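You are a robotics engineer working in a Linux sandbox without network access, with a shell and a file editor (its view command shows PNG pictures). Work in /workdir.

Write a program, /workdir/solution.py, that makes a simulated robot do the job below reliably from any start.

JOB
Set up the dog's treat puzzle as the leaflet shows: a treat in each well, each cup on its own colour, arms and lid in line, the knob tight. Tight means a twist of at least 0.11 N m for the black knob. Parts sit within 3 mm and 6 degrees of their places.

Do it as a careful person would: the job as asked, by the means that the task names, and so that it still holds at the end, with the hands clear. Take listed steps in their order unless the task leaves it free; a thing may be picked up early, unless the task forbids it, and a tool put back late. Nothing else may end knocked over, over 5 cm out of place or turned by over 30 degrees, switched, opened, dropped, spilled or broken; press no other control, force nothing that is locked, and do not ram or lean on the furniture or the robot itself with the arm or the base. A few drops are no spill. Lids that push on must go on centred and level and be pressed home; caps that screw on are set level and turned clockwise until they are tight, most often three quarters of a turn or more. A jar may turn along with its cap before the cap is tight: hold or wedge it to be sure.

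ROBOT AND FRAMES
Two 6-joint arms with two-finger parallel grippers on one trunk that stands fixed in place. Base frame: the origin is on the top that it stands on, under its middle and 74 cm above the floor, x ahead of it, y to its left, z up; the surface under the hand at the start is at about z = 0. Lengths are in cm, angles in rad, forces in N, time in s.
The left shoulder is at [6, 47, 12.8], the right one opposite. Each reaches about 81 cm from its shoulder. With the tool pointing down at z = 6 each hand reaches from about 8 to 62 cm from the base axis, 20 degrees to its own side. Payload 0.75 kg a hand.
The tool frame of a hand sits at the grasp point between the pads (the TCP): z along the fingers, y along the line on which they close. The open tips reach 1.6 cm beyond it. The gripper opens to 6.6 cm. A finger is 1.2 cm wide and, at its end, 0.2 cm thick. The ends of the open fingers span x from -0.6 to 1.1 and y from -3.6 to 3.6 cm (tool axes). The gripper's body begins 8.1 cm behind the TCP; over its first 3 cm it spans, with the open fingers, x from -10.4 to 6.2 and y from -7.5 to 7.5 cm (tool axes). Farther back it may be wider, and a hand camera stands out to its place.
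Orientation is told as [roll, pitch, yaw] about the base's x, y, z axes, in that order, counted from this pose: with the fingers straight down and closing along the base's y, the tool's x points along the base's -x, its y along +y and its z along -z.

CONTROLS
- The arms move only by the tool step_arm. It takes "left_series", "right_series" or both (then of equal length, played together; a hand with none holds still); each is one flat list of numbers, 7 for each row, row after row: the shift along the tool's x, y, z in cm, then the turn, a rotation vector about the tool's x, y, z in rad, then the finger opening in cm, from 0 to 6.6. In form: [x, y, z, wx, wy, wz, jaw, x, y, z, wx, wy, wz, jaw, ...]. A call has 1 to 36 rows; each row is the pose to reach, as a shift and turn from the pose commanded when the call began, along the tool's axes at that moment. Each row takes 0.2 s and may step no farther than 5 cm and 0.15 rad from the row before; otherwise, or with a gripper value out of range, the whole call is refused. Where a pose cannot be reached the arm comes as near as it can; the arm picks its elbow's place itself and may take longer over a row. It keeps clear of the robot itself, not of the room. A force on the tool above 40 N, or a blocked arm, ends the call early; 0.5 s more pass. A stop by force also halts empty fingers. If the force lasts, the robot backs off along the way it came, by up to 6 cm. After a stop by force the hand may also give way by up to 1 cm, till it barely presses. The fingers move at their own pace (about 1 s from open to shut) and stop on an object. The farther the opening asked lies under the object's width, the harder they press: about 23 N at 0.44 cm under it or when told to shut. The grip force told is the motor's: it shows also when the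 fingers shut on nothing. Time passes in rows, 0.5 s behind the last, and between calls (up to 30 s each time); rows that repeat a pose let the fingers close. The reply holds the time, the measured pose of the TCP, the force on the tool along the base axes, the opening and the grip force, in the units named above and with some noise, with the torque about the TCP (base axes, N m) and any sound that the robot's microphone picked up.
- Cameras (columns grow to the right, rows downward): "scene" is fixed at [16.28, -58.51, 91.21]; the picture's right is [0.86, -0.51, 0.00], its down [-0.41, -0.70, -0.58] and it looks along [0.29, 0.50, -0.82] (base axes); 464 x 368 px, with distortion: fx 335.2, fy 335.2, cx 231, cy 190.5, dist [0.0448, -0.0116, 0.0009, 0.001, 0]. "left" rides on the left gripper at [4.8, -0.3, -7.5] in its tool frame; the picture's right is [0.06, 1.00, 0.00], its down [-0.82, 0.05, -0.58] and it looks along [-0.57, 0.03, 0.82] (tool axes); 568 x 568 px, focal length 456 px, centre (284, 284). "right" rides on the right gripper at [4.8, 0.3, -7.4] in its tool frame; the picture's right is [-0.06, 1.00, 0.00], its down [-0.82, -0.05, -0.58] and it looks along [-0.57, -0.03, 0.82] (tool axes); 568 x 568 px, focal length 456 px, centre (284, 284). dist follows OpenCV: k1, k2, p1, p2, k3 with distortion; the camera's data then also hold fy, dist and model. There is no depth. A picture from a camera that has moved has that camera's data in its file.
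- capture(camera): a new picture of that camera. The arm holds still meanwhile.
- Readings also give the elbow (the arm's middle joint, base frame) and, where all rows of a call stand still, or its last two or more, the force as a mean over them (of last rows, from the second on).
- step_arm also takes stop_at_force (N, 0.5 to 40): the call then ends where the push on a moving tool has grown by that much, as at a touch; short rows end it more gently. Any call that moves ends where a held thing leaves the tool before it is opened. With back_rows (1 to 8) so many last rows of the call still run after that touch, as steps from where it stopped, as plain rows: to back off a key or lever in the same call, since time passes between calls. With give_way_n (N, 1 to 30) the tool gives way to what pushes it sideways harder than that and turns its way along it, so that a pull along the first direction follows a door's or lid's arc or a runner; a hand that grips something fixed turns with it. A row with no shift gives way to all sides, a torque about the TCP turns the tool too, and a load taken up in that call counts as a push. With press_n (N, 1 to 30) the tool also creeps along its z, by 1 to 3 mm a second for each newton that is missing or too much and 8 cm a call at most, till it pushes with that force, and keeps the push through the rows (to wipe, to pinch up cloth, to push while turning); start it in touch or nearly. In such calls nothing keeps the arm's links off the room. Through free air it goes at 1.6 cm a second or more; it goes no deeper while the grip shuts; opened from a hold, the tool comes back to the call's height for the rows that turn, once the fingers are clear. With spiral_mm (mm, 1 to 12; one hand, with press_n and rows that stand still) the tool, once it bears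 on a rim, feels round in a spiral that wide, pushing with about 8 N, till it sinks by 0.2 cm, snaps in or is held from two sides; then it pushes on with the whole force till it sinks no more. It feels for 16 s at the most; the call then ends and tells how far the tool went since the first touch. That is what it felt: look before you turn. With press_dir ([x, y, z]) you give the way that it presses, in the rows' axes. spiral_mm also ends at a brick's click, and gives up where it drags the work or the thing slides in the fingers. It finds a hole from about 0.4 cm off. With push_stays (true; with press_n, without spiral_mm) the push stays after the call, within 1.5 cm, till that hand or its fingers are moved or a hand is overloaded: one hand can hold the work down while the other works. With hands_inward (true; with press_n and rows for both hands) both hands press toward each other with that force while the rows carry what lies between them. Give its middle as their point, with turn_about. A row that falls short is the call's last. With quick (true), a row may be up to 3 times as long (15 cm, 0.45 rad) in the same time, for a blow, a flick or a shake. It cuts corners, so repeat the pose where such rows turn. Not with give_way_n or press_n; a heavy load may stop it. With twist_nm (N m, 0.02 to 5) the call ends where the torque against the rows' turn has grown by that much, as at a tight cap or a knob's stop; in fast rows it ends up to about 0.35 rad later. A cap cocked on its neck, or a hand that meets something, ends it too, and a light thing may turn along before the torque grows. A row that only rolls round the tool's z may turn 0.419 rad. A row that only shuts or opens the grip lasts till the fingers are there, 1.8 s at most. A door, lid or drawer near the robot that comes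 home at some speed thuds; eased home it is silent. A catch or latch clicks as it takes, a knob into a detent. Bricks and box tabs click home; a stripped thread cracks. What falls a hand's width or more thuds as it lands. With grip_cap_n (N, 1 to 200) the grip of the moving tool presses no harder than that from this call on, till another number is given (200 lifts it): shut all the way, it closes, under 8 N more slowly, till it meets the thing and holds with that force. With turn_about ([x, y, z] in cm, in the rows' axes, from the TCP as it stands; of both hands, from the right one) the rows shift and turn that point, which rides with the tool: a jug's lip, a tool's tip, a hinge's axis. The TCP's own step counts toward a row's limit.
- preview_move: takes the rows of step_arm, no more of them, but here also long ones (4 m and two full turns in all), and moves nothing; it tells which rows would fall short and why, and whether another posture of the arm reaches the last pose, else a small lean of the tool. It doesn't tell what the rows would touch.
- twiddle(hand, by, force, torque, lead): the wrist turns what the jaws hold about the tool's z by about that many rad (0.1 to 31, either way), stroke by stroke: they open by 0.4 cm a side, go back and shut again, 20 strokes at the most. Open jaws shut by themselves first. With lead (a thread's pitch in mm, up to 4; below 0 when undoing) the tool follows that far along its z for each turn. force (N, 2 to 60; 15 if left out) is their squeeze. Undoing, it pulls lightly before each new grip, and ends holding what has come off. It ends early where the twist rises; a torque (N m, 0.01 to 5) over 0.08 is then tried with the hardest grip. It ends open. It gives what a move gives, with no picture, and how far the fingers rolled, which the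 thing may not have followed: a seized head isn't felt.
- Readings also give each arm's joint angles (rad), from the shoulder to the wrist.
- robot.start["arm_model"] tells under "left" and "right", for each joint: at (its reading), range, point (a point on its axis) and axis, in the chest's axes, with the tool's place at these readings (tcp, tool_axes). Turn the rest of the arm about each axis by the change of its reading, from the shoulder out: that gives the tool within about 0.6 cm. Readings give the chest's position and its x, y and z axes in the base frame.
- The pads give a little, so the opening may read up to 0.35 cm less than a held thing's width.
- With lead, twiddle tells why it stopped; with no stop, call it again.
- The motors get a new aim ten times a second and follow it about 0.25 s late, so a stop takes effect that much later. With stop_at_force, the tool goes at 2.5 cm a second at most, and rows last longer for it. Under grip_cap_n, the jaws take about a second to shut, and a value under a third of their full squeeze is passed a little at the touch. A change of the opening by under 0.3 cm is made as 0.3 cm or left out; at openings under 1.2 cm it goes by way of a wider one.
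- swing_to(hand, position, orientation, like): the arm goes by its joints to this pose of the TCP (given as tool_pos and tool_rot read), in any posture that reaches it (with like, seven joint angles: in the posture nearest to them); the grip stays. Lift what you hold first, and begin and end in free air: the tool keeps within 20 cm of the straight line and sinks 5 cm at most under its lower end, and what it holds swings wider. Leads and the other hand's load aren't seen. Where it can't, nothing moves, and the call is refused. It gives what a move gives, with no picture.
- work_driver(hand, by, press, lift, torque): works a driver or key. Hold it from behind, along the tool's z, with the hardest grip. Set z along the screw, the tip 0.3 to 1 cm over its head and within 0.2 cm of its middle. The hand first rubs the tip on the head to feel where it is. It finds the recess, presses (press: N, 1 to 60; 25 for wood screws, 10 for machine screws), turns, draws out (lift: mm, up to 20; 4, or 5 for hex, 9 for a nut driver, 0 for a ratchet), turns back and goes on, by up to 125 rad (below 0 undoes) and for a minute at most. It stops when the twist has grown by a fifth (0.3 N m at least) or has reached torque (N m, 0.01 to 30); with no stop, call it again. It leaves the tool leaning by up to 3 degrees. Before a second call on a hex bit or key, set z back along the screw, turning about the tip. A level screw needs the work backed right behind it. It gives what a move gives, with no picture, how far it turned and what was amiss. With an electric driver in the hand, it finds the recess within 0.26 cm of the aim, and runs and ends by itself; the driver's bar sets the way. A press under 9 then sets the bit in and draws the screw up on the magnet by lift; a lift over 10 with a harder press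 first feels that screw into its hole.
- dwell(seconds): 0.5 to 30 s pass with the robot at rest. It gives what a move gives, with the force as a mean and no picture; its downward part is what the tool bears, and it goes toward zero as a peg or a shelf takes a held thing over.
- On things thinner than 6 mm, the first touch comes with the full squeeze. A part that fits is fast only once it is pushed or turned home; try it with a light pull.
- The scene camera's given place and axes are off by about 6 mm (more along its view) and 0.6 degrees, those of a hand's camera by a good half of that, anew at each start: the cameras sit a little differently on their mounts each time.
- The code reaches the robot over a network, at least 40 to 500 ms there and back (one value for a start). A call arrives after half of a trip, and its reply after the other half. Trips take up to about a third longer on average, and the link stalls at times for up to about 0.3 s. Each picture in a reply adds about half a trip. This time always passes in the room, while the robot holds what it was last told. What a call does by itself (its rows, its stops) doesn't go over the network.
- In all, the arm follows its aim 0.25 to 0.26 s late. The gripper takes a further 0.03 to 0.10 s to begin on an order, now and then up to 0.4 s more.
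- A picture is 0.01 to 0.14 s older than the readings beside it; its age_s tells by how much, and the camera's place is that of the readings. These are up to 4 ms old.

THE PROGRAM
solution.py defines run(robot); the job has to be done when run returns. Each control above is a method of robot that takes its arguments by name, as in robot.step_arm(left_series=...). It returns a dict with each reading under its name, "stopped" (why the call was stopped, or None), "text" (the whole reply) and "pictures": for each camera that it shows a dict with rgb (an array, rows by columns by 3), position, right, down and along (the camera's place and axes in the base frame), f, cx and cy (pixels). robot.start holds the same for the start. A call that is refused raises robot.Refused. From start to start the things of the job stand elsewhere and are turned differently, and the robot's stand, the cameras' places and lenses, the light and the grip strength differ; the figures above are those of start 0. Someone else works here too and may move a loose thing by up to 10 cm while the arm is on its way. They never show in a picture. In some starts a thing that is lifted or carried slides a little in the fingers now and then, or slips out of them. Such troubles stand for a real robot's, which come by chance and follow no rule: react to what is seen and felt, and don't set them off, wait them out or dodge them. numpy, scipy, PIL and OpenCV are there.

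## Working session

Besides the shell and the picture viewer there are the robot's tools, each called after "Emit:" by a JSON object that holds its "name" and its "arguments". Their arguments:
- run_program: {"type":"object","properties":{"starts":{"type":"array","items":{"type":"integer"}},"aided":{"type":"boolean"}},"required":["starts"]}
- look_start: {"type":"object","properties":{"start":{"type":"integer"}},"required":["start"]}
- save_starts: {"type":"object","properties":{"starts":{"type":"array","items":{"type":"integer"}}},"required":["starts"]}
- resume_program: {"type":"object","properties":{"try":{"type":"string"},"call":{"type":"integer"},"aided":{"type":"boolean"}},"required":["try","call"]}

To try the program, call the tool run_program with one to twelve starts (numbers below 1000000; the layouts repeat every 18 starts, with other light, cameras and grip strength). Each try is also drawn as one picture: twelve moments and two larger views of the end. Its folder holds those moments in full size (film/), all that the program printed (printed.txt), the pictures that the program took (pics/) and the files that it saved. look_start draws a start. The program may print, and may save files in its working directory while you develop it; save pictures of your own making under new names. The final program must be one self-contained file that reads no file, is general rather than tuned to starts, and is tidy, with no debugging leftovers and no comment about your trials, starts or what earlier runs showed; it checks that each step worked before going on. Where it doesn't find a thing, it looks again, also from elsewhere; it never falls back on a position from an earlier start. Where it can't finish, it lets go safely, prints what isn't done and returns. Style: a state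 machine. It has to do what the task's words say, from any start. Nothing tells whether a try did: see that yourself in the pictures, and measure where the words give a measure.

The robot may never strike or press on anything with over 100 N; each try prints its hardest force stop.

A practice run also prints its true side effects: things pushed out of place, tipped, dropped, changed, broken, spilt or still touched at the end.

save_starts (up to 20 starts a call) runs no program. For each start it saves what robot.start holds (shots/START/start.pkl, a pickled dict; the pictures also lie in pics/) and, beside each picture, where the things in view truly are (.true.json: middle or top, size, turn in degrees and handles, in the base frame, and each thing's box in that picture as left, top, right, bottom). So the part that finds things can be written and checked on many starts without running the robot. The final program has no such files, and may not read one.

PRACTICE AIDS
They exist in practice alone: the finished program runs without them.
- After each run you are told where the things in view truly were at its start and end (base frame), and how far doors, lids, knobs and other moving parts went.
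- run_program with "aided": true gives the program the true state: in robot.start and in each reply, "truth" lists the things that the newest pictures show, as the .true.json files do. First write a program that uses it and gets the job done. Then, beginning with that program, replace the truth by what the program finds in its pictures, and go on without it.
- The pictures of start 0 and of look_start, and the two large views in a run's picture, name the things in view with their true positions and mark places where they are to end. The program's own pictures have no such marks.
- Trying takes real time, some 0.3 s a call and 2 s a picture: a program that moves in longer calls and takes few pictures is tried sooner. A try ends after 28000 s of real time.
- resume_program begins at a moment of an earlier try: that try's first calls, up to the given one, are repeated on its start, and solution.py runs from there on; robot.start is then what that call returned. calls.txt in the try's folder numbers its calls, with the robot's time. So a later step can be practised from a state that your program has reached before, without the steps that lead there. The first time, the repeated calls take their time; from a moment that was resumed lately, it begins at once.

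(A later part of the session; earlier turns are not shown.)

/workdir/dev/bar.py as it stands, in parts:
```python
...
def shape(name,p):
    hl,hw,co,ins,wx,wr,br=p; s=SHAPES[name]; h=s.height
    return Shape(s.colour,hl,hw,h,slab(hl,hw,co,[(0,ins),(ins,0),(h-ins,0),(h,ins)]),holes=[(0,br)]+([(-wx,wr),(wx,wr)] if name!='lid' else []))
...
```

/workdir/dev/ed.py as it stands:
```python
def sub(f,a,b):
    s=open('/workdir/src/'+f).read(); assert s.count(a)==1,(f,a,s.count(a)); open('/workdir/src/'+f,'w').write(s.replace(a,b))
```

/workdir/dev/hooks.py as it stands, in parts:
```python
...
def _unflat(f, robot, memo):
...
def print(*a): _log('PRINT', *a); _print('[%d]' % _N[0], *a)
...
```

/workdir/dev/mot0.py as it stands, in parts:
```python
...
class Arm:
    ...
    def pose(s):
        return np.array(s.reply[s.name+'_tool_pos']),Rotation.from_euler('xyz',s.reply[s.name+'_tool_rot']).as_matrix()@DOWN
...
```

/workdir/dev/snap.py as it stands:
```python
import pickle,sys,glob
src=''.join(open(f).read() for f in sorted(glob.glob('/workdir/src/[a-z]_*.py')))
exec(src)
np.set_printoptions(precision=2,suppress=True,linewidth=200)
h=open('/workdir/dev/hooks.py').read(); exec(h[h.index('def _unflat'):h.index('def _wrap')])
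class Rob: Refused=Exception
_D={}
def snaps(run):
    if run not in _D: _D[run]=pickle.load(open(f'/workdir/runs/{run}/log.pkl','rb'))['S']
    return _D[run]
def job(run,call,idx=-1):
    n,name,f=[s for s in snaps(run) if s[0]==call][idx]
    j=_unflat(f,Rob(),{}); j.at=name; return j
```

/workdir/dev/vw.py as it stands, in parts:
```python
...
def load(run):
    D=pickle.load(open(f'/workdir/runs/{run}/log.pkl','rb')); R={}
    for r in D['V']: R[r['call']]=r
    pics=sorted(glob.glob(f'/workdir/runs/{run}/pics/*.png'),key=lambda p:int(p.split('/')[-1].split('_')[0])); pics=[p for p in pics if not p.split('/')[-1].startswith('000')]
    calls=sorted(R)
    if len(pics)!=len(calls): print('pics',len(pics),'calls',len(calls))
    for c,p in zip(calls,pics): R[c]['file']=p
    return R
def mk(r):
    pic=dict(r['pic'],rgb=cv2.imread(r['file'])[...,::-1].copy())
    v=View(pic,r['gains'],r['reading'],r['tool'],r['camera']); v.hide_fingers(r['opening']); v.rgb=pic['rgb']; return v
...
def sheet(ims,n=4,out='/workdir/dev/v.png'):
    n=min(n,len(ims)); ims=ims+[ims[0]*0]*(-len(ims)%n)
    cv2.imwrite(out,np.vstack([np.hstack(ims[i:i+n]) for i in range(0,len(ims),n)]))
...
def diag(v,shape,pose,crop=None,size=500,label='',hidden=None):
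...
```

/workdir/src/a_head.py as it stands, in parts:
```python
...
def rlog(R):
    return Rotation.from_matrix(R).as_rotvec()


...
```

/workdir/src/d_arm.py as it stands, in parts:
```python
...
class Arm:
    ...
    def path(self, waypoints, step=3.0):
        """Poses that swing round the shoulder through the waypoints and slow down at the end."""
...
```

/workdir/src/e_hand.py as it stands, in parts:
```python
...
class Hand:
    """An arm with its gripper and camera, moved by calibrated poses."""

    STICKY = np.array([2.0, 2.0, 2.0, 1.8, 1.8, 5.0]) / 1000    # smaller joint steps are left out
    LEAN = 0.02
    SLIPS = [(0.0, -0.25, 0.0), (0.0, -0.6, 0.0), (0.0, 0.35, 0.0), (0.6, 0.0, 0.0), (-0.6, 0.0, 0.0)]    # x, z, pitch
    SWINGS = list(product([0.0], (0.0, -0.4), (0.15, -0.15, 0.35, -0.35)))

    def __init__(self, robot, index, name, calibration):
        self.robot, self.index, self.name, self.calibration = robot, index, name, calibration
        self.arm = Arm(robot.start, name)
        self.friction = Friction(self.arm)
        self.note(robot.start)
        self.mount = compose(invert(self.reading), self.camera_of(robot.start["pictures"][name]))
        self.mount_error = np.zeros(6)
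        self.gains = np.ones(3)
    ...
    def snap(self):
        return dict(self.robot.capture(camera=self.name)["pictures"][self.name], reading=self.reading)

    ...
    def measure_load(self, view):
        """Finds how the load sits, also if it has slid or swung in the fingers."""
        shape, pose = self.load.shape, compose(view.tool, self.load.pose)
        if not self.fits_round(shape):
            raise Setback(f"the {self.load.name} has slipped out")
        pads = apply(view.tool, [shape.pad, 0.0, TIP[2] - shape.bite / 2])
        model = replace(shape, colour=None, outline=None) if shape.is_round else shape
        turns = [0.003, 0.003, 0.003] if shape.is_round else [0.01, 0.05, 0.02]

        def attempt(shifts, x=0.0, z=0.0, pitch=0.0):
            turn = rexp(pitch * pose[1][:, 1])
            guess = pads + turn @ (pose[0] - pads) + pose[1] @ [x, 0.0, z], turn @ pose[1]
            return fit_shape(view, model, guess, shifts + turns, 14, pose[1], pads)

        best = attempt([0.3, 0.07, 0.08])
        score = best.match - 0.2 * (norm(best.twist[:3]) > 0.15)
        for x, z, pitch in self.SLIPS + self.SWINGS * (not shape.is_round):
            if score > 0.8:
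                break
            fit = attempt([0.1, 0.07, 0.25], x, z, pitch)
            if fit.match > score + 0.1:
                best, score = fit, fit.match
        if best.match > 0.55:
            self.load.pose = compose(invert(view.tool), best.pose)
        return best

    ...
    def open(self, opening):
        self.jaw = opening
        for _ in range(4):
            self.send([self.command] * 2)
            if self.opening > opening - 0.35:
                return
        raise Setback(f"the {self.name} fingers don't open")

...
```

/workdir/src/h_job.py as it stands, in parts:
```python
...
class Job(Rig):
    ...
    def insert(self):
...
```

View /workdir/runs/046_start180/film.png

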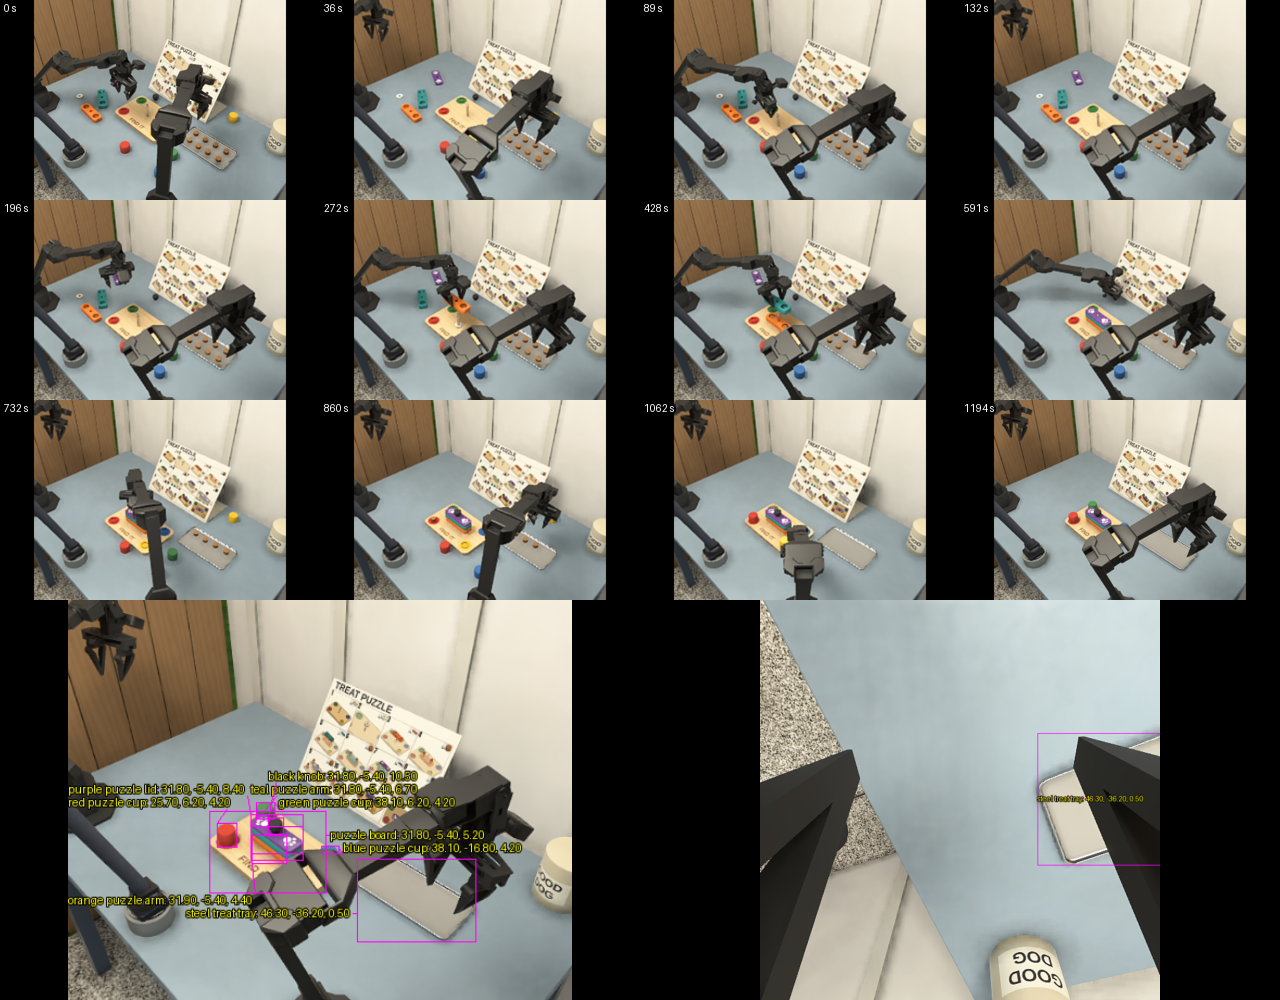

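```bash
cd /workdir; awk '$1>=610 && $1<=621' runs/046_start192/log.txt | grep -v inspect | cut -c1-170; echo; awk '$1>=570 && $1<=630' runs/046_start194/log.txt | grep -v "inspect" | cut -c1-170; python3 dev/vw.py 046_start192 621 623 623- 634; cp dev/v.png dev/v2.png
```

```text
 610     nudge z 5.00 miss [-0.06  0.07 -0.07] ang 0.2 
 611   refit red cup seen 1.00 match 0.80 tw [0.01 0.02 0.01] [ 0.  0. -0.]
 612     nudge z 4.31 miss [-0.05  0.01  0.02] ang 0.2 
 612   settle n=1 [-0.05  0.01  0.02] bias [ 1. -2. -7. -1.  4. -1.]
 613     nudge z 2.41 miss [-0.01 -0.01 -0.03] ang 0.2 
 614     nudge z 1.81 miss [-0.01 -0.   -0.04] ang 0.1 
 614   settle n=1 [-0.01 -0.   -0.04] bias [ 1. -2. -7. -2.  4. -1.]
 615   jaw (10.0,) 4.62 calls 1 tips 1.59
 617   load seen 0.75 match 0.96 d [-0.01  0.    0.01] [-0. -0.  0.] at [0.07 0.   3.2 ] open 4.62
 617 CARRY  
 621   load seen 0.73 match 0.52 d [0. 0. 0.] [0. 0. 0.] at [0.07 0.   3.2 ] open 4.59
 621   board left OK seen 0.26 match 1.00 tw [ 0.01  0.08 -0.06] [-0.1 -0.  -0.1] slack 0.012 [39.05 13.51] -168.4
 621 LOWER  left yaw 4.71 tilt 0.00 along 0.0 cost 0.41 spot None

 572   load seen 0.67 match 0.35 d [0. 0. 0.] [0. 0. 0.] at [1.94 0.   2.79] open 4.34
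 572   board left OK seen 0.05 match 0.85 tw [-0.02  0.01  0.  ] [ 0.  0. -0.] slack 1000.000 [28.18  9.46] 165.4
 574   load seen 0.62 match 0.32 d [0. 0. 0.] [0. 0. 0.] at [1.94 0.   2.79] open 4.34
 574   board left OK seen 0.38 match 1.00 tw [ 0.01 -0.02 -0.01] [-0.1 -0.1  0.1] slack 0.014 [28.2   9.43] 165.4
 575 LOWER  left yaw 4.60 tilt 0.60 along 0.0 cost 0.13 spot None
 576     nudge z 5.20 miss [0.2  0.05 0.12] ang 0.5 
 577   load seen 0.62 match 0.46 d [0. 0. 0.] [0. 0. 0.] at [1.94 0.   2.79] open 4.34
 577   board left OK seen 0.06 match 0.88 tw [-0.04 -0.05  0.01] [-0.   0.  -0.1] slack 0.089 [28.18  9.41] 165.4
 578     nudge z 4.35 miss [ 0.14  0.49 -0.61] ang 1.2 
 579     nudge z 4.35 miss [ 0.17  0.54 -0.52] ang 1.1 
 580     nudge z 4.35 miss [-0.22 -0.18  0.24] ang 1.2 
 581     nudge z 4.35 miss [-0.22 -0.13  0.25] ang 1.1 
 582     nudge z 4.35 miss [-0.22 -0.11  0.24] ang 0.8 
 583     nudge z 4.35 miss [-0.21 -0.05  0.23] ang 0.5 
 584     nudge z 4.35 miss [-0.19 -0.02  0.23] ang 0.8 
 585     nudge z 4.35 miss [-0.16 -0.01  0.22] ang 0.6 
 585   settle n=8 [-0.16 -0.01  0.22] bias [ -5.   3.   1.   7.   5. -10.]
 585 INSERT  
 586     nudge z 3.10 miss [-0.3   0.51 -1.02] ang 1.9 T
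 587     nudge z 2.80 miss [-0.33  0.8  -1.33] ang 2.5 T
 588     nudge z 2.60 miss [-0.48  0.91 -1.48] ang 2.7 T
 589 PRINT the yellow cup doesn't go down
 589 RECOVER  
 590 CARRY  
 593   load seen 0.62 match 0.43 d [0. 0. 0.] [0. 0. 0.] at [1.94 0.   2.79] open 4.42
 593   board left OK seen 0.09 match 0.96 tw [-0.03 -0.03  0.03] [ 0.  0. -0.] slack 0.040 [28.15  9.4 ] 165.5
 593 LOWER  left yaw -0.63 tilt 0.60 along 0.0 cost 0.13 spot None
 594     nudge z 5.20 miss [-0.01  0.11  0.02] ang 0.3 
 595   load seen 0.68 match 0.34 d [0. 0. 0.] [0. 0. 0.] at [1.94 0.   2.79] open 4.42
 595   board left OK seen 0.12 match 0.92 tw [ 0.   -0.04  0.04] [0.1 0.1 0. ] slack 0.020 [28.16  9.38] 165.5
 596     nudge z 4.35 miss [-0.16  0.22 -0.45] ang 0.9 
 597     nudge z 4.35 miss [-0.23  0.23 -0.43] ang 0.9 
 598     nudge z 4.35 miss [-0.12  0.17 -0.42] ang 1.0 
 599     nudge z 4.35 miss [-0.08  0.15 -0.42] ang 0.7 
 600     nudge z 4.35 miss [-0.14  0.19 -0.43] ang 1.0 
 601     nudge z 4.35 miss [-0.13  0.22 -0.41] ang 0.8 
 602     nudge z 4.35 miss [-0.26  0.3  -0.41] ang 0.9 
 603     nudge z 4.35 miss [-0.23  0.27 -0.4 ] ang 1.4 
 604     nudge z 4.35 miss [-0.2   0.23 -0.42] ang 0.8 
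 604 PRINT the left hand doesn't come to rest where it should
 604 RECOVER  
 605 SET_ASIDE  
 605 CARRY  
 608   load seen 0.73 match 0.32 d [0. 0. 0.] [0. 0. 0.] at [1.94 0.   2.79] open 4.42
 608 LOWER  left yaw 6.20 tilt 0.60 along 0.0 cost 0.13 spot [36. 61.  0.]
 609     nudge z 2.30 miss [0.37 0.29 0.37] ang 0.9 
 610   load seen 0.68 match 0.17 d [0. 0. 0.] [0. 0. 0.] at [1.94 0.   2.79] open 4.42
 611     nudge z 1.45 miss [-0.42  0.07 -0.42] ang 0.6 
 612     nudge z 1.45 miss [-0.51 -0.05 -0.41] ang 1.0 
 613     nudge z 1.45 miss [-0.35 -0.05 -0.35] ang 1.1 
 614     nudge z 1.45 miss [-0.35 -0.08 -0.37] ang 0.8 
 615     nudge z 1.45 miss [-0.14 -0.1  -0.35] ang 0.4 
 616     nudge z 1.45 miss [-0.21 -0.11 -0.35] ang 0.8 
 616   settle n=6 [-0.21 -0.11 -0.35] bias [  5.   4.   4.  28.  -4. -16.]
 616 INSERT  
 617     nudge z -0.10 miss [-1.22 -0.48 -1.73] ang 3.2 T
 618     nudge z -0.40 miss [ 0.35 -0.08  0.67] ang 1.6 T
 618 RELEASE  
 619   jaw (5.8999999999999995,) 5.88 calls 1 tips 0.22
 620 NEXT_STEP  
 620 LOCATE yellow cup on its colour 
 620 PLAN  
 620 APPROACH  left yaw 0.44 tilt 0.00 along 0.0 cost 0.00 spot None
 623   refit yellow cup seen 1.00 match 1.00 tw [-0.56 -0.    0.02] [ 0. -0. -0.]
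 623 GRASP  
 624     nudge z 5.02 miss [0.01 0.18 0.27] ang 0.5 
 625   refit yellow cup seen 1.00 match 1.00 tw [-0.02 -0.01  0.01] [ 0. -0.  0.]
 626     nudge z 4.33 miss [ 0.    0.   -0.07] ang 0.6 
 626   settle n=1 [ 0.    0.   -0.07] bias [  3. -11.  -4.  10.   1.  -2.]
 627     nudge z 2.43 miss [-0.02 -0.08 -0.01] ang 0.7 
 628     nudge z 1.83 miss [-0.    0.09  0.09] ang 0.4 
 628   settle n=1 [-0.    0.09  0.09] bias [  3. -11.  -6.  12.   4.  -2.]
 629   jaw (10.0,) 4.47 calls 1 tips 1.70
```

View /workdir/dev/v2.png

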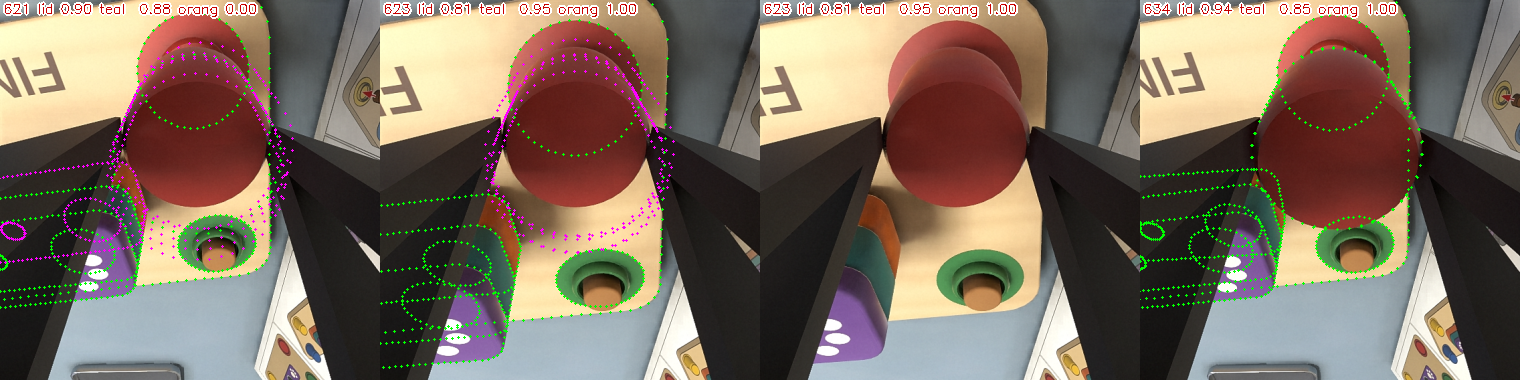

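```bash
cd /workdir; cat > dev/t1.py <<'E'
exec(open('/workdir/dev/snap.py').read())
import sys; sys.path.insert(0,'/workdir/dev')
import vw
ims=[]
for run,calls in (('046_start192',(621,623)),('046_start194',(572,574,577,593,608,610))):
    R=vw.load(run)
    for c in calls:
        j=job(run,max(s[0] for s in snaps(run) if s[0]<c)); r=R[c]; h=[h for h in j.hands if h.name==r['hand']][0]
        v=vw.mk(r); h.opening=r['opening']; was=h.load.pose
        h.SLIPS=Hand.SLIPS+[(0,-1.0,0),(0,-1.4,0)]
        f=h.measure_load(v); print(run,c,round(f.match,2),was[0],h.load.pose[0],h.load.pose[0]-was[0])
        ims.append(vw.diag(v,f.shape,f.pose,None,380,str(c)))
vw.sheet(ims)
E
python3 dev/t1.py; awk '$1>=555 && $1<=572' runs/046_start194/log.txt | grep -v "inspect" | cut -c1-170
```

```text
046_start192 621 0.94 [0.07 0.   3.2 ] [0.09 0.   4.88] [ 0.02 -0.    1.68]
046_start192 623 0.87 [0.07 0.   3.2 ] [0.09 0.02 4.88] [0.02 0.02 1.68]
046_start194 572 0.48 [1.94 0.   2.79] [1.94 0.   2.79] [0. 0. 0.]
046_start194 574 0.32 [1.94 0.   2.79] [1.94 0.   2.79] [0. 0. 0.]
046_start194 577 0.46 [1.94 0.   2.79] [1.94 0.   2.79] [0. 0. 0.]
046_start194 593 0.43 [1.94 0.   2.79] [1.94 0.   2.79] [0. 0. 0.]
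046_start194 608 0.32 [1.94 0.   2.79] [1.94 0.   2.79] [0. 0. 0.]
046_start194 610 0.34 [1.94 0.   2.79] [1.94 0.   2.79] [0. 0. 0.]
 558   refit yellow cup seen 1.00 match 0.95 tw [ 0.04 -0.2   0.  ] [-0.  0. -0.]
 558 GRASP  
 559     nudge z 5.22 miss [0.04 0.02 0.1 ] ang 0.6 
 560   refit yellow cup seen 0.62 match 0.97 tw [-0.03  0.1   0.08] [-0. -0. -0.]
 561     nudge z 4.60 miss [-0.06  0.11  0.03] ang 0.8 
 561   settle n=1 [-0.06  0.11  0.03] bias [-1.  4.  1. -2. -7.  1.]
 562     nudge z 2.70 miss [0.01 0.01 0.18] ang 1.2 
 563     nudge z 2.10 miss [-0.02  0.12 -0.33] ang 1.3 
 564     nudge z 2.10 miss [ 0.01  0.11 -0.2 ] ang 1.3 
 565     nudge z 2.10 miss [-0.04 -0.18  0.24] ang 0.8 
 566     nudge z 2.10 miss [-0.04 -0.11  0.19] ang 0.9 
 566   settle n=4 [-0.04 -0.11  0.19] bias [ -1.   1.   7.  -4. -11.   1.]
 567   jaw (10.0,) 4.58 calls 1 tips 1.67
 569   load seen 0.70 match 0.29 d [0. 0. 0.] [0. 0. 0.] at [1.94 0.   2.79] open 4.34
 569 CARRY  
 572   load seen 0.67 match 0.35 d [0. 0. 0.] [0. 0. 0.] at [1.94 0.   2.79] open 4.34
 572   board left OK seen 0.05 match 0.85 tw [-0.02  0.01  0.  ] [ 0.  0. -0.] slack 1000.000 [28.18  9.46] 165.4
```

View /workdir/dev/v.png

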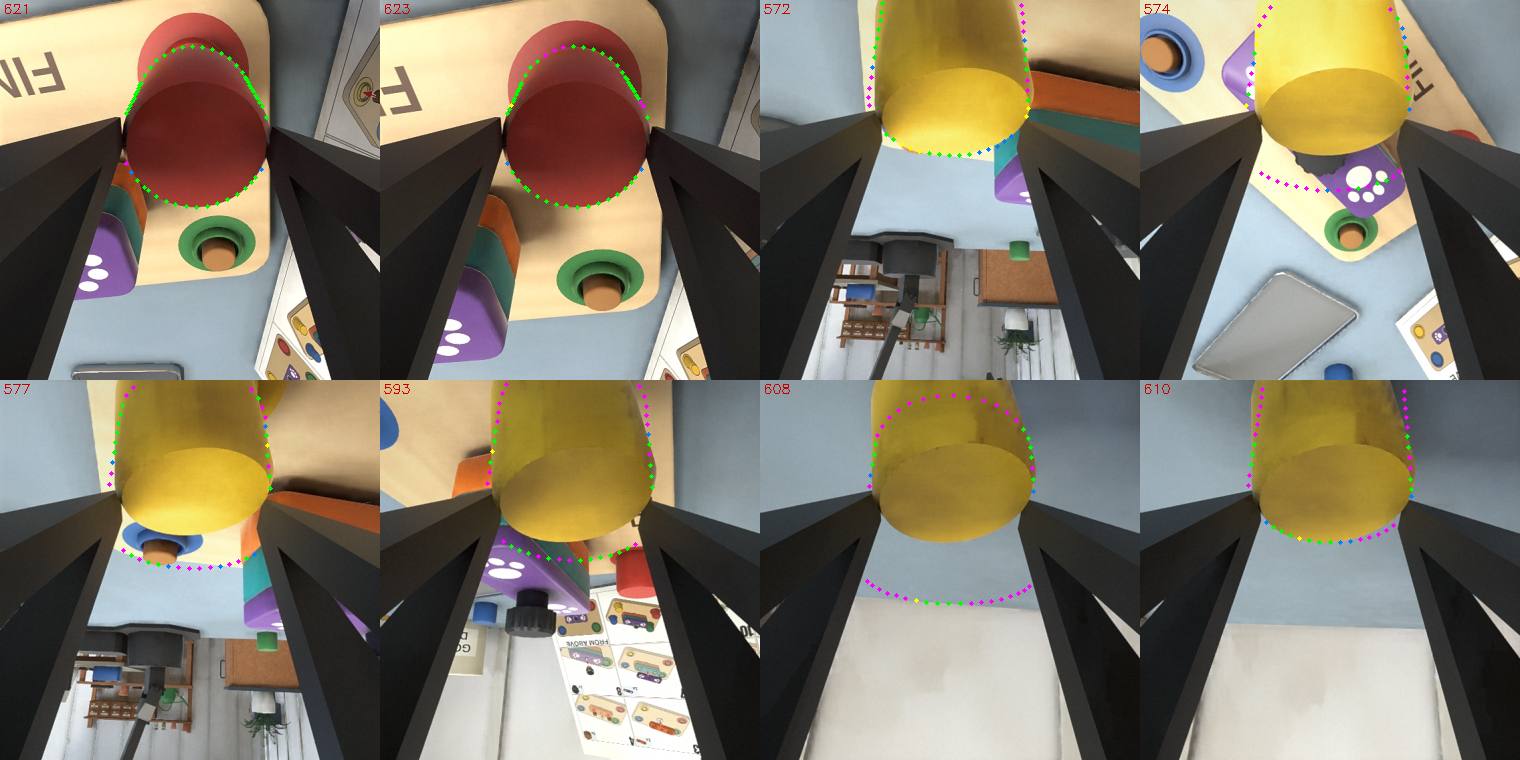

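```bash
cd /workdir; grep -c " load seen" runs/04[056]*/log.txt runs/03[569]*/log.txt | awk -F: '{s+=$2} END{print s}'; cat > dev/loadbad.py <<'E'
"""loads that weren't recognised well, measured again with today's source"""
exec(open('/workdir/dev/snap.py').read())
import sys,re; sys.path.insert(0,'/workdir/dev')
import vw
ims=[]
for f in sorted(glob.glob('/workdir/runs/04[0256]*/log.txt')+glob.glob('/workdir/runs/03[569]*/log.txt')):
    run=f.split('/')[-2]; bad=[(int(m[1]),float(m[2])) for m in re.finditer(r'^ *(\d+)   load seen \S+ match (\S+)',open(f).read(),re.M) if float(m[2])<float(sys.argv[1])]
    if not bad or run=='036_start137': continue
    R=vw.load(run)
    for c,m in bad:
        S=snaps(run); k=max(i for i,s in enumerate(S) if s[0]<c); r=R[c]
        for kk in (k,k+1):
            j=_unflat(S[kk][2],Rob(),{}); h=[h for h in j.hands if h.name==r['hand']][0]
            if h.load: break
        if not h.load: continue
        v=vw.mk(r); h.opening=r['opening']; was=h.load.pose
        fit=h.measure_load(v); d=(h.load.pose[0]-was[0])@was[1]; turn=rlog(was[1].T@h.load.pose[1])
        print(run,c,h.load.name,m,'->',round(fit.match,2),d,turn)
        ims.append(vw.diag(v,fit.shape,fit.pose,None,250,'%s %d %.2f'%(run[-3:],c,fit.match)))
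    _D.clear()
vw.sheet(ims[:48],8)
E
python3 dev/loadbad.py 0.66
```

```text
3946
036_start134 269 treat 0.58 -> 0.62 [-0.02  0.01  0.51] [ 0. -0.  0.]
036_start134 313 treat 0.28 -> 0.41 [0. 0. 0.] [0. 0. 0.]
036_start134 315 treat 0.4 -> 0.42 [0. 0. 0.] [0. 0. 0.]
036_start134 318 treat 0.19 -> 0.17 [0. 0. 0.] [0. 0. 0.]
036_start134 550 treat 0.51 -> 0.55 [-0.06  0.    0.06] [ 0. -0.  0.]
036_start134 617 treat 0.61 -> 0.54 [0. 0. 0.] [0. 0. 0.]
036_start138 121 treat 0.62 -> 0.6 [-0.08  0.01  0.05] [-0. -0.  0.]
036_start142 64 spacer 0.61 -> 0.66 [ 0.39  0.04 -0.46] [ 0.  0. -0.]
040_start153 568 green cup 0.53 -> 0.53 [0. 0. 0.] [0. 0. 0.]
040_start158 632 yellow cup 0.63 -> 0.63 [-0.04  0.03 -0.02] [ 0. -0. -0.]
042_start154 481 treat 0.6 -> 0.6 [ 0.02 -0.02  0.05] [-0.  0. -0.]
042_start155 174 treat 0.6 -> 0.6 [ 0.04  0.01 -0.03] [-0.  0. -0.]
042_start155 299 lid 0.49 -> 0.49 [0. 0. 0.] [0. 0. 0.]
042_start155 451 treat 0.62 -> 0.62 [ 0.   -0.    0.01] [ 0. -0. -0.]
042_start155 711 red cup 0.56 -> 0.56 [-0.01 -0.   -0.04] [ 0. -0.  0.]
042_start155 714 red cup 0.62 -> 0.62 [0.01 0.   0.03] [-0. -0.  0.]
042_start155 723 red cup 0.49 -> 0.49 [0. 0. 0.] [0. 0. 0.]
042_start155 725 red cup 0.5 -> 0.5 [0. 0. 0.] [0. 0. 0.]
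042_start155 728 red cup 0.49 -> 0.49 [0. 0. 0.] [0. 0. 0.]
042_start155 849 blue cup 0.54 -> 0.54 [0. 0. 0.] [0. 0. 0.]
042_start155 946 green cup 0.38 -> 0.38 [0. 0. 0.] [0. 0. 0.]
042_start155 949 green cup 0.35 -> 0.35 [0. 0. 0.] [0. 0. 0.]
042_start155 951 green cup 0.46 -> 0.46 [0. 0. 0.] [0. 0. 0.]
042_start161 70 spacer 0.65 -> 0.67 [-0.06 -0.01 -0.13] [ 0. -0.  0.]
042_start161 617 treat 0.47 -> 0.48 [0. 0. 0.] [0. 0. 0.]
042_start161 645 treat 0.57 -> 0.48 [0. 0. 0.] [0. 0. 0.]
045_start174 64 spacer 0.63 -> 0.63 [ 0.17  0.02 -0.2 ] [ 0.  0. -0.]
045_start174 66 spacer 0.6 -> 0.6 [-0.    0.01 -0.01] [0. 0. 0.]
046_start190 61 spacer 0.59 -> 0.59 [ 0.    0.02 -0.02] [-0.  0.  0.]
046_start192 621 red cup 0.52 -> 0.52 [0. 0. 0.] [0. 0. 0.]
046_start192 623 red cup 0.31 -> 0.31 [0. 0. 0.] [0. 0. 0.]
046_start194 569 yellow cup 0.29 -> 0.29 [0. 0. 0.] [0. 0. 0.]
046_start194 572 yellow cup 0.35 -> 0.35 [0. 0. 0.] [0. 0. 0.]
046_start194 574 yellow cup 0.32 -> 0.32 [0. 0. 0.] [0. 0. 0.]
046_start194 577 yellow cup 0.46 -> 0.46 [0. 0. 0.] [0. 0. 0.]
046_start194 593 yellow cup 0.43 -> 0.43 [0. 0. 0.] [0. 0. 0.]
046_start194 595 yellow cup 0.34 -> 0.34 [0. 0. 0.] [0. 0. 0.]
046_start194 608 yellow cup 0.32 -> 0.32 [0. 0. 0.] [0. 0. 0.]
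046_start194 610 yellow cup 0.17 -> 0.17 [0. 0. 0.] [0. 0. 0.]
```

View /workdir/dev/v.png

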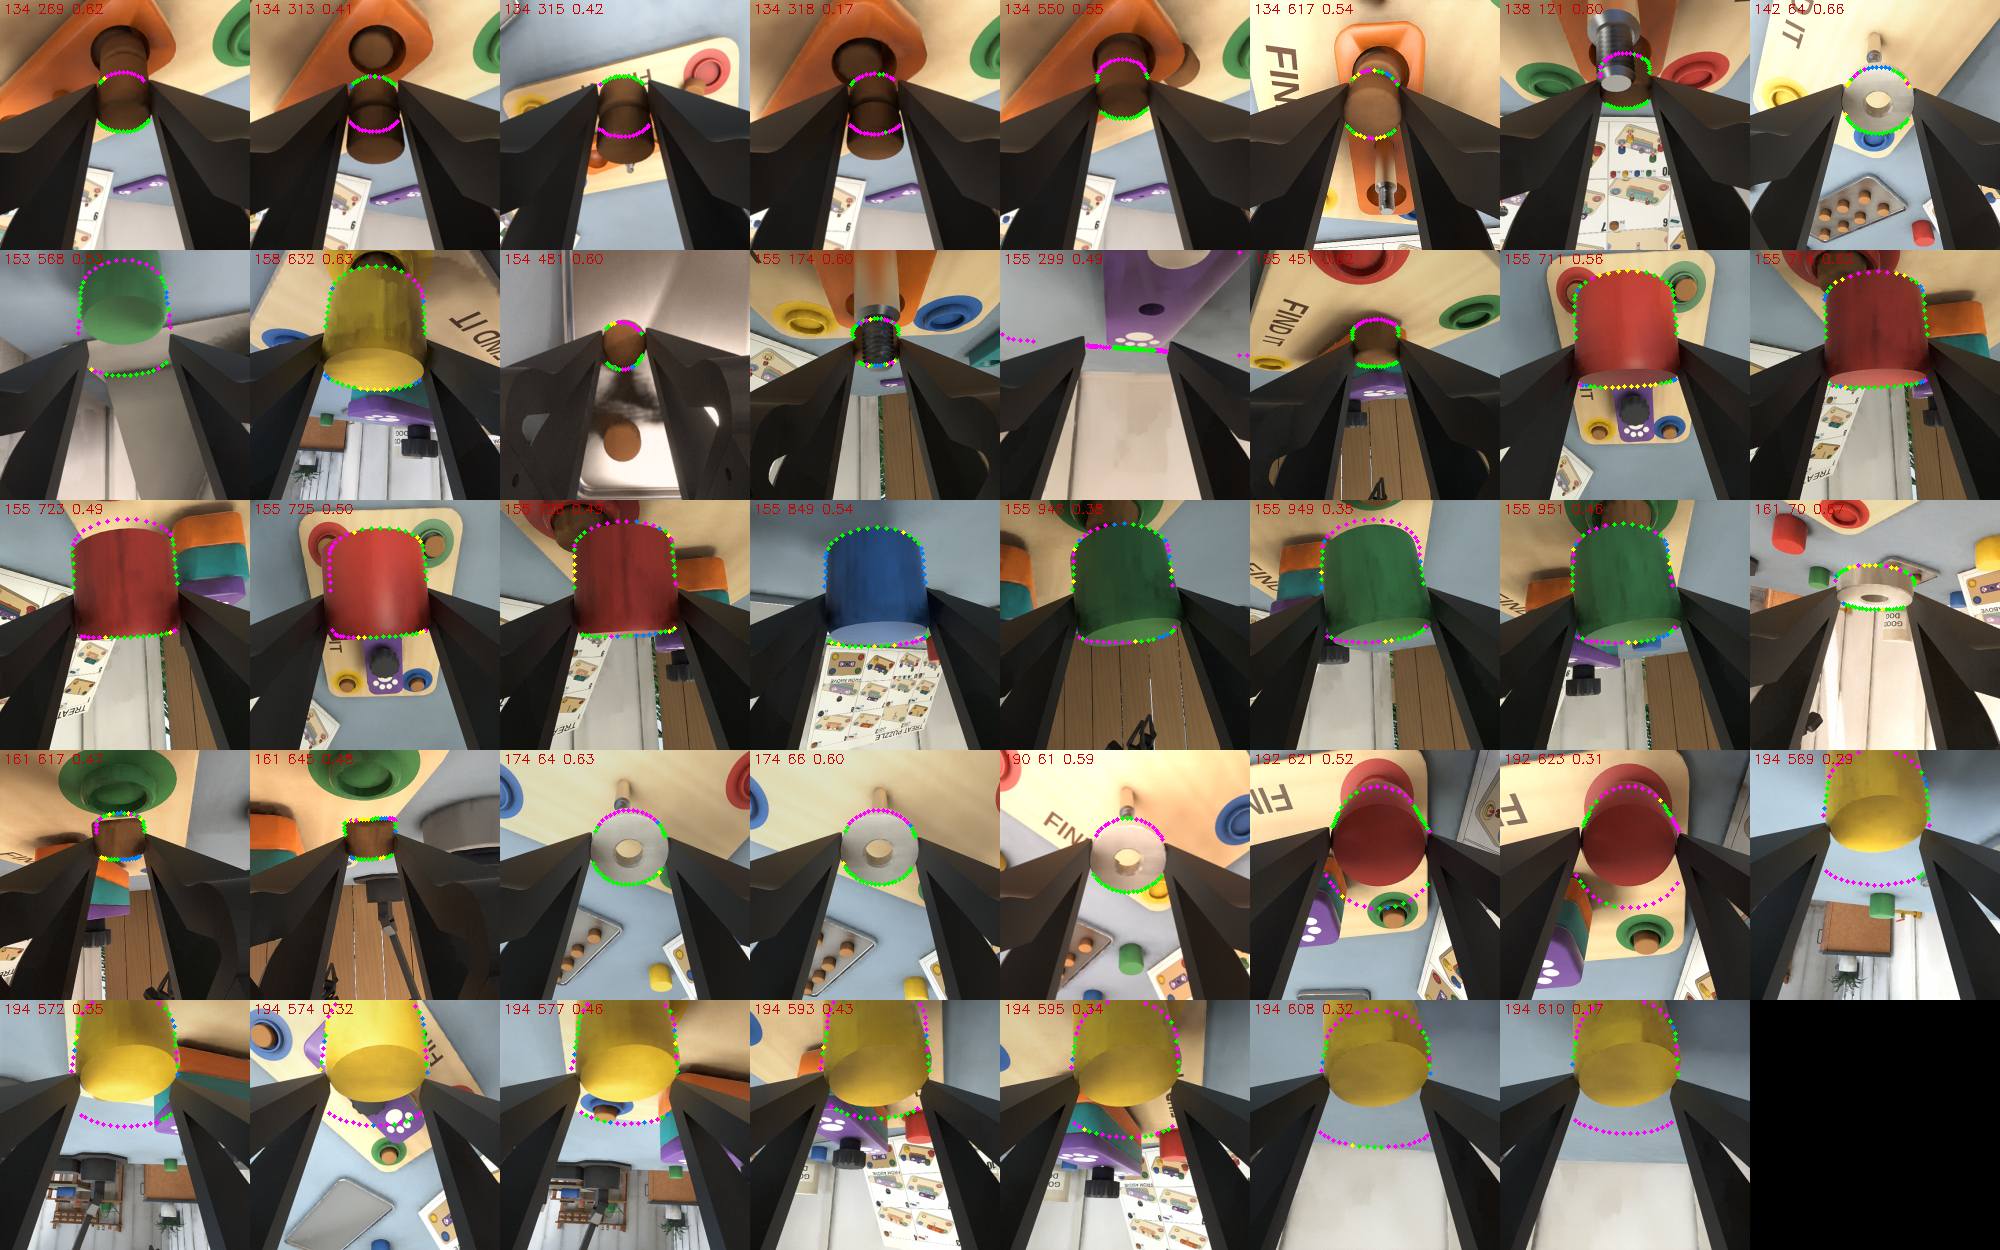

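```bash
cd /workdir/dev && cat > e1.py <<'E'
from ed import sub
sub('e_hand.py','''    SWINGS = list(product([0.0], (0.0, -0.4), (0.15, -0.15, 0.35, -0.35)))
''','''    SWINGS = list(product([0.0], (0.0, -0.4, -1.0, -1.5), (0.0, 0.15, -0.15, 0.35, -0.35)))     # of the larger parts
''')
sub('e_hand.py','''        turns = [0.003, 0.003, 0.003] if shape.is_round else [0.01, 0.05, 0.02]

        def attempt(shifts, x=0.0, z=0.0, pitch=0.0):
''','''        stiff, loose = [0.003, 0.003, 0.003], [0.01, 0.05, 0.02]
        turns = stiff if shape.is_round else loose

        def attempt(spread, x=0.0, z=0.0, pitch=0.0):
''')
sub('e_hand.py','''shifts + turns, 14, pose[1], pads)

        best = attempt([0.3, 0.07, 0.08])
''','''spread, 14, pose[1], pads)

        best = attempt([0.3, 0.07, 0.08] + turns)
''')
sub('e_hand.py','''        for x, z, pitch in self.SLIPS + self.SWINGS * (not shape.is_round):
            if score > 0.8:
                break
            fit = attempt([0.1, 0.07, 0.25], x, z, pitch)
''','''        guesses = [([0.1, 0.07, 0.25] + turns, slip) for slip in self.SLIPS]
        guesses += [([0.2, 0.07, 0.25, 0.03, 0.05, 0.02], swing) for swing in self.SWINGS if shape.half_width > 2.0]
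        for spread, guess in guesses:
            if score > 0.8:
                break
            fit = attempt(spread, *guess)
''')
E
python3 e1.py; cd ..; python3 dev/loadbad.py 0.8 | grep -v " treat \| spacer \| knob "
```

```text
035_start128 593 green cup 0.77 -> 0.92 [ 0.01 -0.01  0.03] [-0.  0.  0.]
036_start135 530 yellow cup 0.75 -> 0.83 [-0.04 -0.03  0.08] [-0.01  0.    0.  ]
036_start136 615 blue cup 0.76 -> 0.76 [-0.03 -0.    0.07] [ 0.  0. -0.]
039_start146 657 green cup 0.73 -> 0.73 [-0.03 -0.    0.08] [ 0. -0.  0.]
039_start147 572 yellow cup 0.67 -> 0.8 [-0.04  0.    0.09] [-0. -0.  0.]
039_start149 618 blue cup 0.76 -> 0.86 [-0.05  0.02  0.  ] [ 0.01  0.06 -0.  ]
040_start150 583 blue cup 0.78 -> 0.79 [0. 0. 0.] [-0.  0.  0.]
040_start153 568 green cup 0.53 -> 0.53 [0. 0. 0.] [0. 0. 0.]
040_start154 561 blue cup 0.78 -> 0.79 [-0.  0.  0.] [0. 0. 0.]
040_start158 632 yellow cup 0.63 -> 0.93 [ 0.09  0.02 -0.07] [-0.   -0.06 -0.  ]
042_start154 294 lid 0.72 -> 0.72 [-0.01 -0.   -0.02] [-0.  0. -0.]
042_start154 301 lid 0.76 -> 0.76 [-0.02  0.    0.  ] [ 0. -0.  0.]
042_start155 206 teal arm 0.76 -> 0.77 [-0.01  0.02 -0.  ] [0. 0. 0.]
042_start155 208 teal arm 0.79 -> 0.81 [ 0.01 -0.   -0.  ] [-0. -0.  0.]
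042_start155 210 teal arm 0.76 -> 0.76 [ 0.03  0.05 -0.01] [ 0.01 -0.   -0.  ]
042_start155 216 teal arm 0.67 -> 0.67 [-0.03  0.02 -0.  ] [0. 0. 0.]
042_start155 299 lid 0.49 -> 0.49 [0. 0. 0.] [0. 0. 0.]
042_start155 319 lid 0.73 -> 0.73 [ 0. -0. -0.] [-0. -0.  0.]
042_start155 711 red cup 0.56 -> 0.96 [ 0.12  0.   -0.08] [ 0.01 -0.05 -0.  ]
042_start155 714 red cup 0.62 -> 0.81 [ 0.16  0.   -0.04] [ 0.01 -0.05 -0.  ]
042_start155 723 red cup 0.49 -> 0.94 [-0.21 -0.1   0.2 ] [-0.03  0.09 -0.  ]
042_start155 725 red cup 0.5 -> 0.83 [-0.21 -0.1   0.19] [-0.03  0.1  -0.  ]
042_start155 728 red cup 0.49 -> 0.88 [-0.21 -0.03  0.03] [ 0.    0.09 -0.  ]
042_start155 732 red cup 0.74 -> 0.96 [-0.1  -0.01 -0.26] [ 0.01  0.04 -0.  ]
042_start155 849 blue cup 0.54 -> 0.85 [-0.03 -0.01  0.15] [-0.01 -0.04  0.01]
042_start155 946 green cup 0.38 -> 0.98 [ 0.09 -0.26  0.07] [-0.12  0.01  0.  ]
042_start155 949 green cup 0.35 -> 0.98 [ 0.08 -0.26  0.06] [-0.12  0.02  0.  ]
042_start155 951 green cup 0.46 -> 0.87 [ 0.08 -0.26  0.06] [-0.12  0.01  0.  ]
045_start183 628 blue cup 0.75 -> 0.75 [ 0.  0. -0.] [-0. -0. -0.]
045_start185 586 blue cup 0.76 -> 0.8 [-0.  0.  0.] [ 0. -0.  0.]
046_start188 521 red cup 0.75 -> 0.89 [ 0.    0.03 -0.  ] [ 0.02 -0.01  0.  ]
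046_start190 564 blue cup 0.77 -> 0.77 [-0.  0.  0.] [0. 0. 0.]
046_start192 621 red cup 0.52 -> 0.92 [-0.04  0.01 -1.68] [0.01 0.   0.  ]
046_start192 623 red cup 0.31 -> 0.83 [-0.03  0.05 -1.7 ] [0.02 0.01 0.  ]
046_start194 569 yellow cup 0.29 -> 0.97 [-0.05 -0.34 -1.77] [-0.11 -0.   -0.  ]
046_start194 572 yellow cup 0.35 -> 0.97 [-0.   -0.36 -1.79] [-0.11 -0.03 -0.  ]
046_start194 574 yellow cup 0.32 -> 0.95 [-0.01 -0.35 -1.79] [-0.11 -0.02 -0.  ]
046_start194 577 yellow cup 0.46 -> 0.97 [-0.04 -0.34 -1.79] [-0.11 -0.01  0.  ]
046_start194 593 yellow cup 0.43 -> 0.97 [-0.09 -0.45 -1.49] [-0.14 -0.06 -0.01]
046_start194 595 yellow cup 0.34 -> 0.95 [-0.11 -0.44 -1.49] [-0.13 -0.05 -0.01]
046_start194 608 yellow cup 0.32 -> 0.97 [-0.02 -0.44 -1.52] [-0.14 -0.07 -0.01]
046_start194 610 yellow cup 0.17 -> 1.0 [-0.06 -0.43 -1.51] [-0.13 -0.05 -0.01]
```

```bash
cd /workdir/dev && cat > e1.py <<'E'
from ed import sub
sub('e_hand.py','''        stiff, loose = [0.003, 0.003, 0.003], [0.01, 0.05, 0.02]
        turns = stiff if shape.is_round else loose
''','''        turns = [0.003, 0.003, 0.003] if shape.is_round else [0.01, 0.05, 0.02]
''')
sub('e_hand.py','''(0.0, 0.15, -0.15, 0.35, -0.35)))     # of the larger parts''','''(0.0, 0.15, -0.15, 0.35, -0.35)))   # of the larger parts''')
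E
python3 e1.py; cd ..; sed -n '/def measure_load/,/return best/p' src/e_hand.py; awk 'length>120' src/*.py; for s in 193 187 188; do awk '$1>=0' runs/046_start$s/log.txt | grep -c . ; done; awk '$1>=118 && $1<=133' runs/046_start187/log.txt | grep -v inspect | cut -c1-200;  awk '$1>=560 && $1<=575' runs/046_start193/log.txt | grep -v inspect | cut -c1-200; grep stock runs/046_start193/log.txt | cut -c1-900
```

```text
    def measure_load(self, view):
        """Finds how the load sits, also if it has slid or swung in the fingers."""
        shape, pose = self.load.shape, compose(view.tool, self.load.pose)
        if not self.fits_round(shape):
            raise Setback(f"the {self.load.name} has slipped out")
        pads = apply(view.tool, [shape.pad, 0.0, TIP[2] - shape.bite / 2])
        model = replace(shape, colour=None, outline=None) if shape.is_round else shape
        turns = [0.003, 0.003, 0.003] if shape.is_round else [0.01, 0.05, 0.02]

        def attempt(spread, x=0.0, z=0.0, pitch=0.0):
            turn = rexp(pitch * pose[1][:, 1])
            guess = pads + turn @ (pose[0] - pads) + pose[1] @ [x, 0.0, z], turn @ pose[1]
            return fit_shape(view, model, guess, spread, 14, pose[1], pads)

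        best = attempt([0.3, 0.07, 0.08] + turns)
        score = best.match - 0.2 * (norm(best.twist[:3]) > 0.15)
        guesses = [([0.1, 0.07, 0.25] + turns, slip) for slip in self.SLIPS]
        guesses += [([0.2, 0.07, 0.25, 0.03, 0.05, 0.02], swing) for swing in self.SWINGS if shape.half_width > 2.0]
        for spread, guess in guesses:
            if score > 0.8:
                break
            fit = attempt(spread, *guess)
            if fit.match > score + 0.1:
                best, score = fit, fit.match
        if best.match > 0.55:
            self.load.pose = compose(invert(view.tool), best.pose)
        return best
        self.masks = {name: np.float32(mask) for name, mask in colour_masks(self.image, 255 * float(min(gains))).items()}
1061
960
949
 118   load seen 0.55 match 0.94 d [-0.  0.  0.] [-0. -0. -0.] at [0.34 0.02 2.48] open 2.21
 118   board right OK seen 0.16 match 1.00 tw [ 0.01 -0.    0.02] [0.1 0.1 0.1] slack 0.027 [35.49 -0.45] -169.8
 119     nudge z 5.95 miss [ 0.07 -0.04  0.05] ang 0.4 
 119   settle n=1 [ 0.07 -0.04  0.05] bias [ -2.  -7.  28.   4. -20.   2.]
 119 INSERT  
 120     nudge z 5.09 miss [0.09 0.04 0.05] ang 0.5 T
 120   settle n=0 [0.09 0.04 0.05] bias [ -2.  -7.  28.   4. -20.   2.]
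 120 RELEASE  
 121   jaw (3.1,) 3.14 calls 1 tips 5.82
 122 CHECK  
 123   board right OK seen 0.33 match 1.00 tw [ 0.01 -0.   -0.04] [-0.   0.1 -0.1] slack 0.014 [35.49 -0.46] -169.8
 123 NEXT_STEP  
 123 LOCATE treat in the orange arm 
 123 PLAN  
 123 APPROACH  right yaw 6.31 tilt 0.00 along 0.0 cost 0.23 spot None
 126   refit treat seen 1.00 match 1.00 tw [-0.07  0.04  0.07] [ 0. -0.  0.]
 126 GRASP  
 127     nudge z 3.26 miss [0.05 0.05 0.03] ang 0.7 
 128   refit treat seen 1.00 match 0.00 tw [0. 0. 0.] [0. 0. 0.]
 128 PRINT the treat has moved
 128 RECOVER  
 130 NEXT_STEP  
 130 LOCATE treat in the orange arm 
 130 PLAN  
 130 APPROACH  right yaw 0.82 tilt 0.00 along 0.0 cost 0.22 spot None
 133   refit treat seen 1.00 match 0.00 tw [0. 0. 0.] [0. 0. 0.]
 133   adopt [('treat', [51.2, -24.3, 0.3], 'yaw 54 lean 0'), ('treat', [50.7, -30.2, 0.3], 'yaw 44 lean 0'), ('treat', [50.9, -41.2, 0.3], 'yaw 172 lean 0'), ('treat', [46.3, -42.9, 0.2], 'yaw 134 le
 133 PLAN  
 133 APPROACH  right yaw 0.62 tilt 0.00 along 0.0 cost 0.11 spot None
 560     nudge z 4.30 miss [0.11 0.09 0.09] ang 1.4 
 561   load seen 0.67 match 1.00 d [ 0.01  0.   -0.01] [ 0. -0. -0.] at [0.87 0.04 2.37] open 2.23
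 561   board right OK seen 0.23 match 1.00 tw [-0.01  0.02 -0.01] [ 0.  -0.  -0.1] slack 0.060 [36.82  1.04] 69.1
 562     nudge z 3.45 miss [-0.01  0.05 -0.05] ang 0.8 
 562   settle n=1 [-0.01  0.05 -0.05] bias [  1. -10.  26.   0. -18.  10.]
 562 INSERT  
 563     nudge z 2.75 miss [ 0.05 -0.   -0.14] ang 1.0 T
 563   settle n=0 [ 0.05 -0.   -0.14] bias [  1. -10.  26.   0. -18.  10.]
 563 RELEASE  
 564   jaw (3.1,) 3.12 calls 1 tips 3.23
 565 CHECK  
 566   board right OK seen 0.35 match 1.00 tw [ 0.01 -0.04  0.04] [0.  0.2 0.2] slack 0.016 [36.83  1.04] 69.1
 566 NEXT_STEP  
 566 LOCATE treat in the green well 
 566 PLAN  
 566 APPROACH  right yaw 1.56 tilt 0.12 along 0.0 cost 0.26 spot None
 569   refit treat seen 1.00 match 0.65 tw [-0.07 -0.08  0.04] [-0. -0. -0.]
 569 PRINT the treat isn't where it was
 569 RECOVER  
 571 NEXT_STEP  
 571 LOCATE treat in the green well 
 573   board right OK seen 0.07 match 1.00 tw [-0.01  0.05 -0.01] [ 0. -0. -0.] slack 1000.000 [36.84  1.06] 69.1
 573   adopt [('treat', [46.0, -24.3, 0.2], 'yaw 27 lean 0')]
 573 PLAN  
 573 APPROACH  right yaw 0.51 tilt 0.24 along 0.0 cost 0.00 spot None
  46   stock [('yellow cup', [11.4, -30.8, 0.0]), ('orange arm', [14.2, 26.1, 0.1]), ('blue cup', [20.7, -32.3, -0.0]), ('green cup', [28.8, -29.8, -0.0]), ('lid', [27.0, 54.8, 0.1]), ('treat', [39.9, -40.7, 0.4]), ('treat', [40.2, -35.2, 0.4]), ('teal arm', [38.2, 35.3, 0.1]), ('treat', [40.1, -30.0, 0.4]), ('treat', [45.8, -41.1, 0.4]), ('treat', [40.5, -24.8, 0.4]), ('treat', [45.9, -35.4, 0.4]), ('red cup', [21.0, -42.4, -0.0]), ('treat', [45.5, -30.1, 0.4]), ('spacer', [41.0, 23.5, 0.0]), ('treat', [46.0, -24.4, 0.4]), ('knob', [52.5, 24.6, 0.0])] 4157
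```

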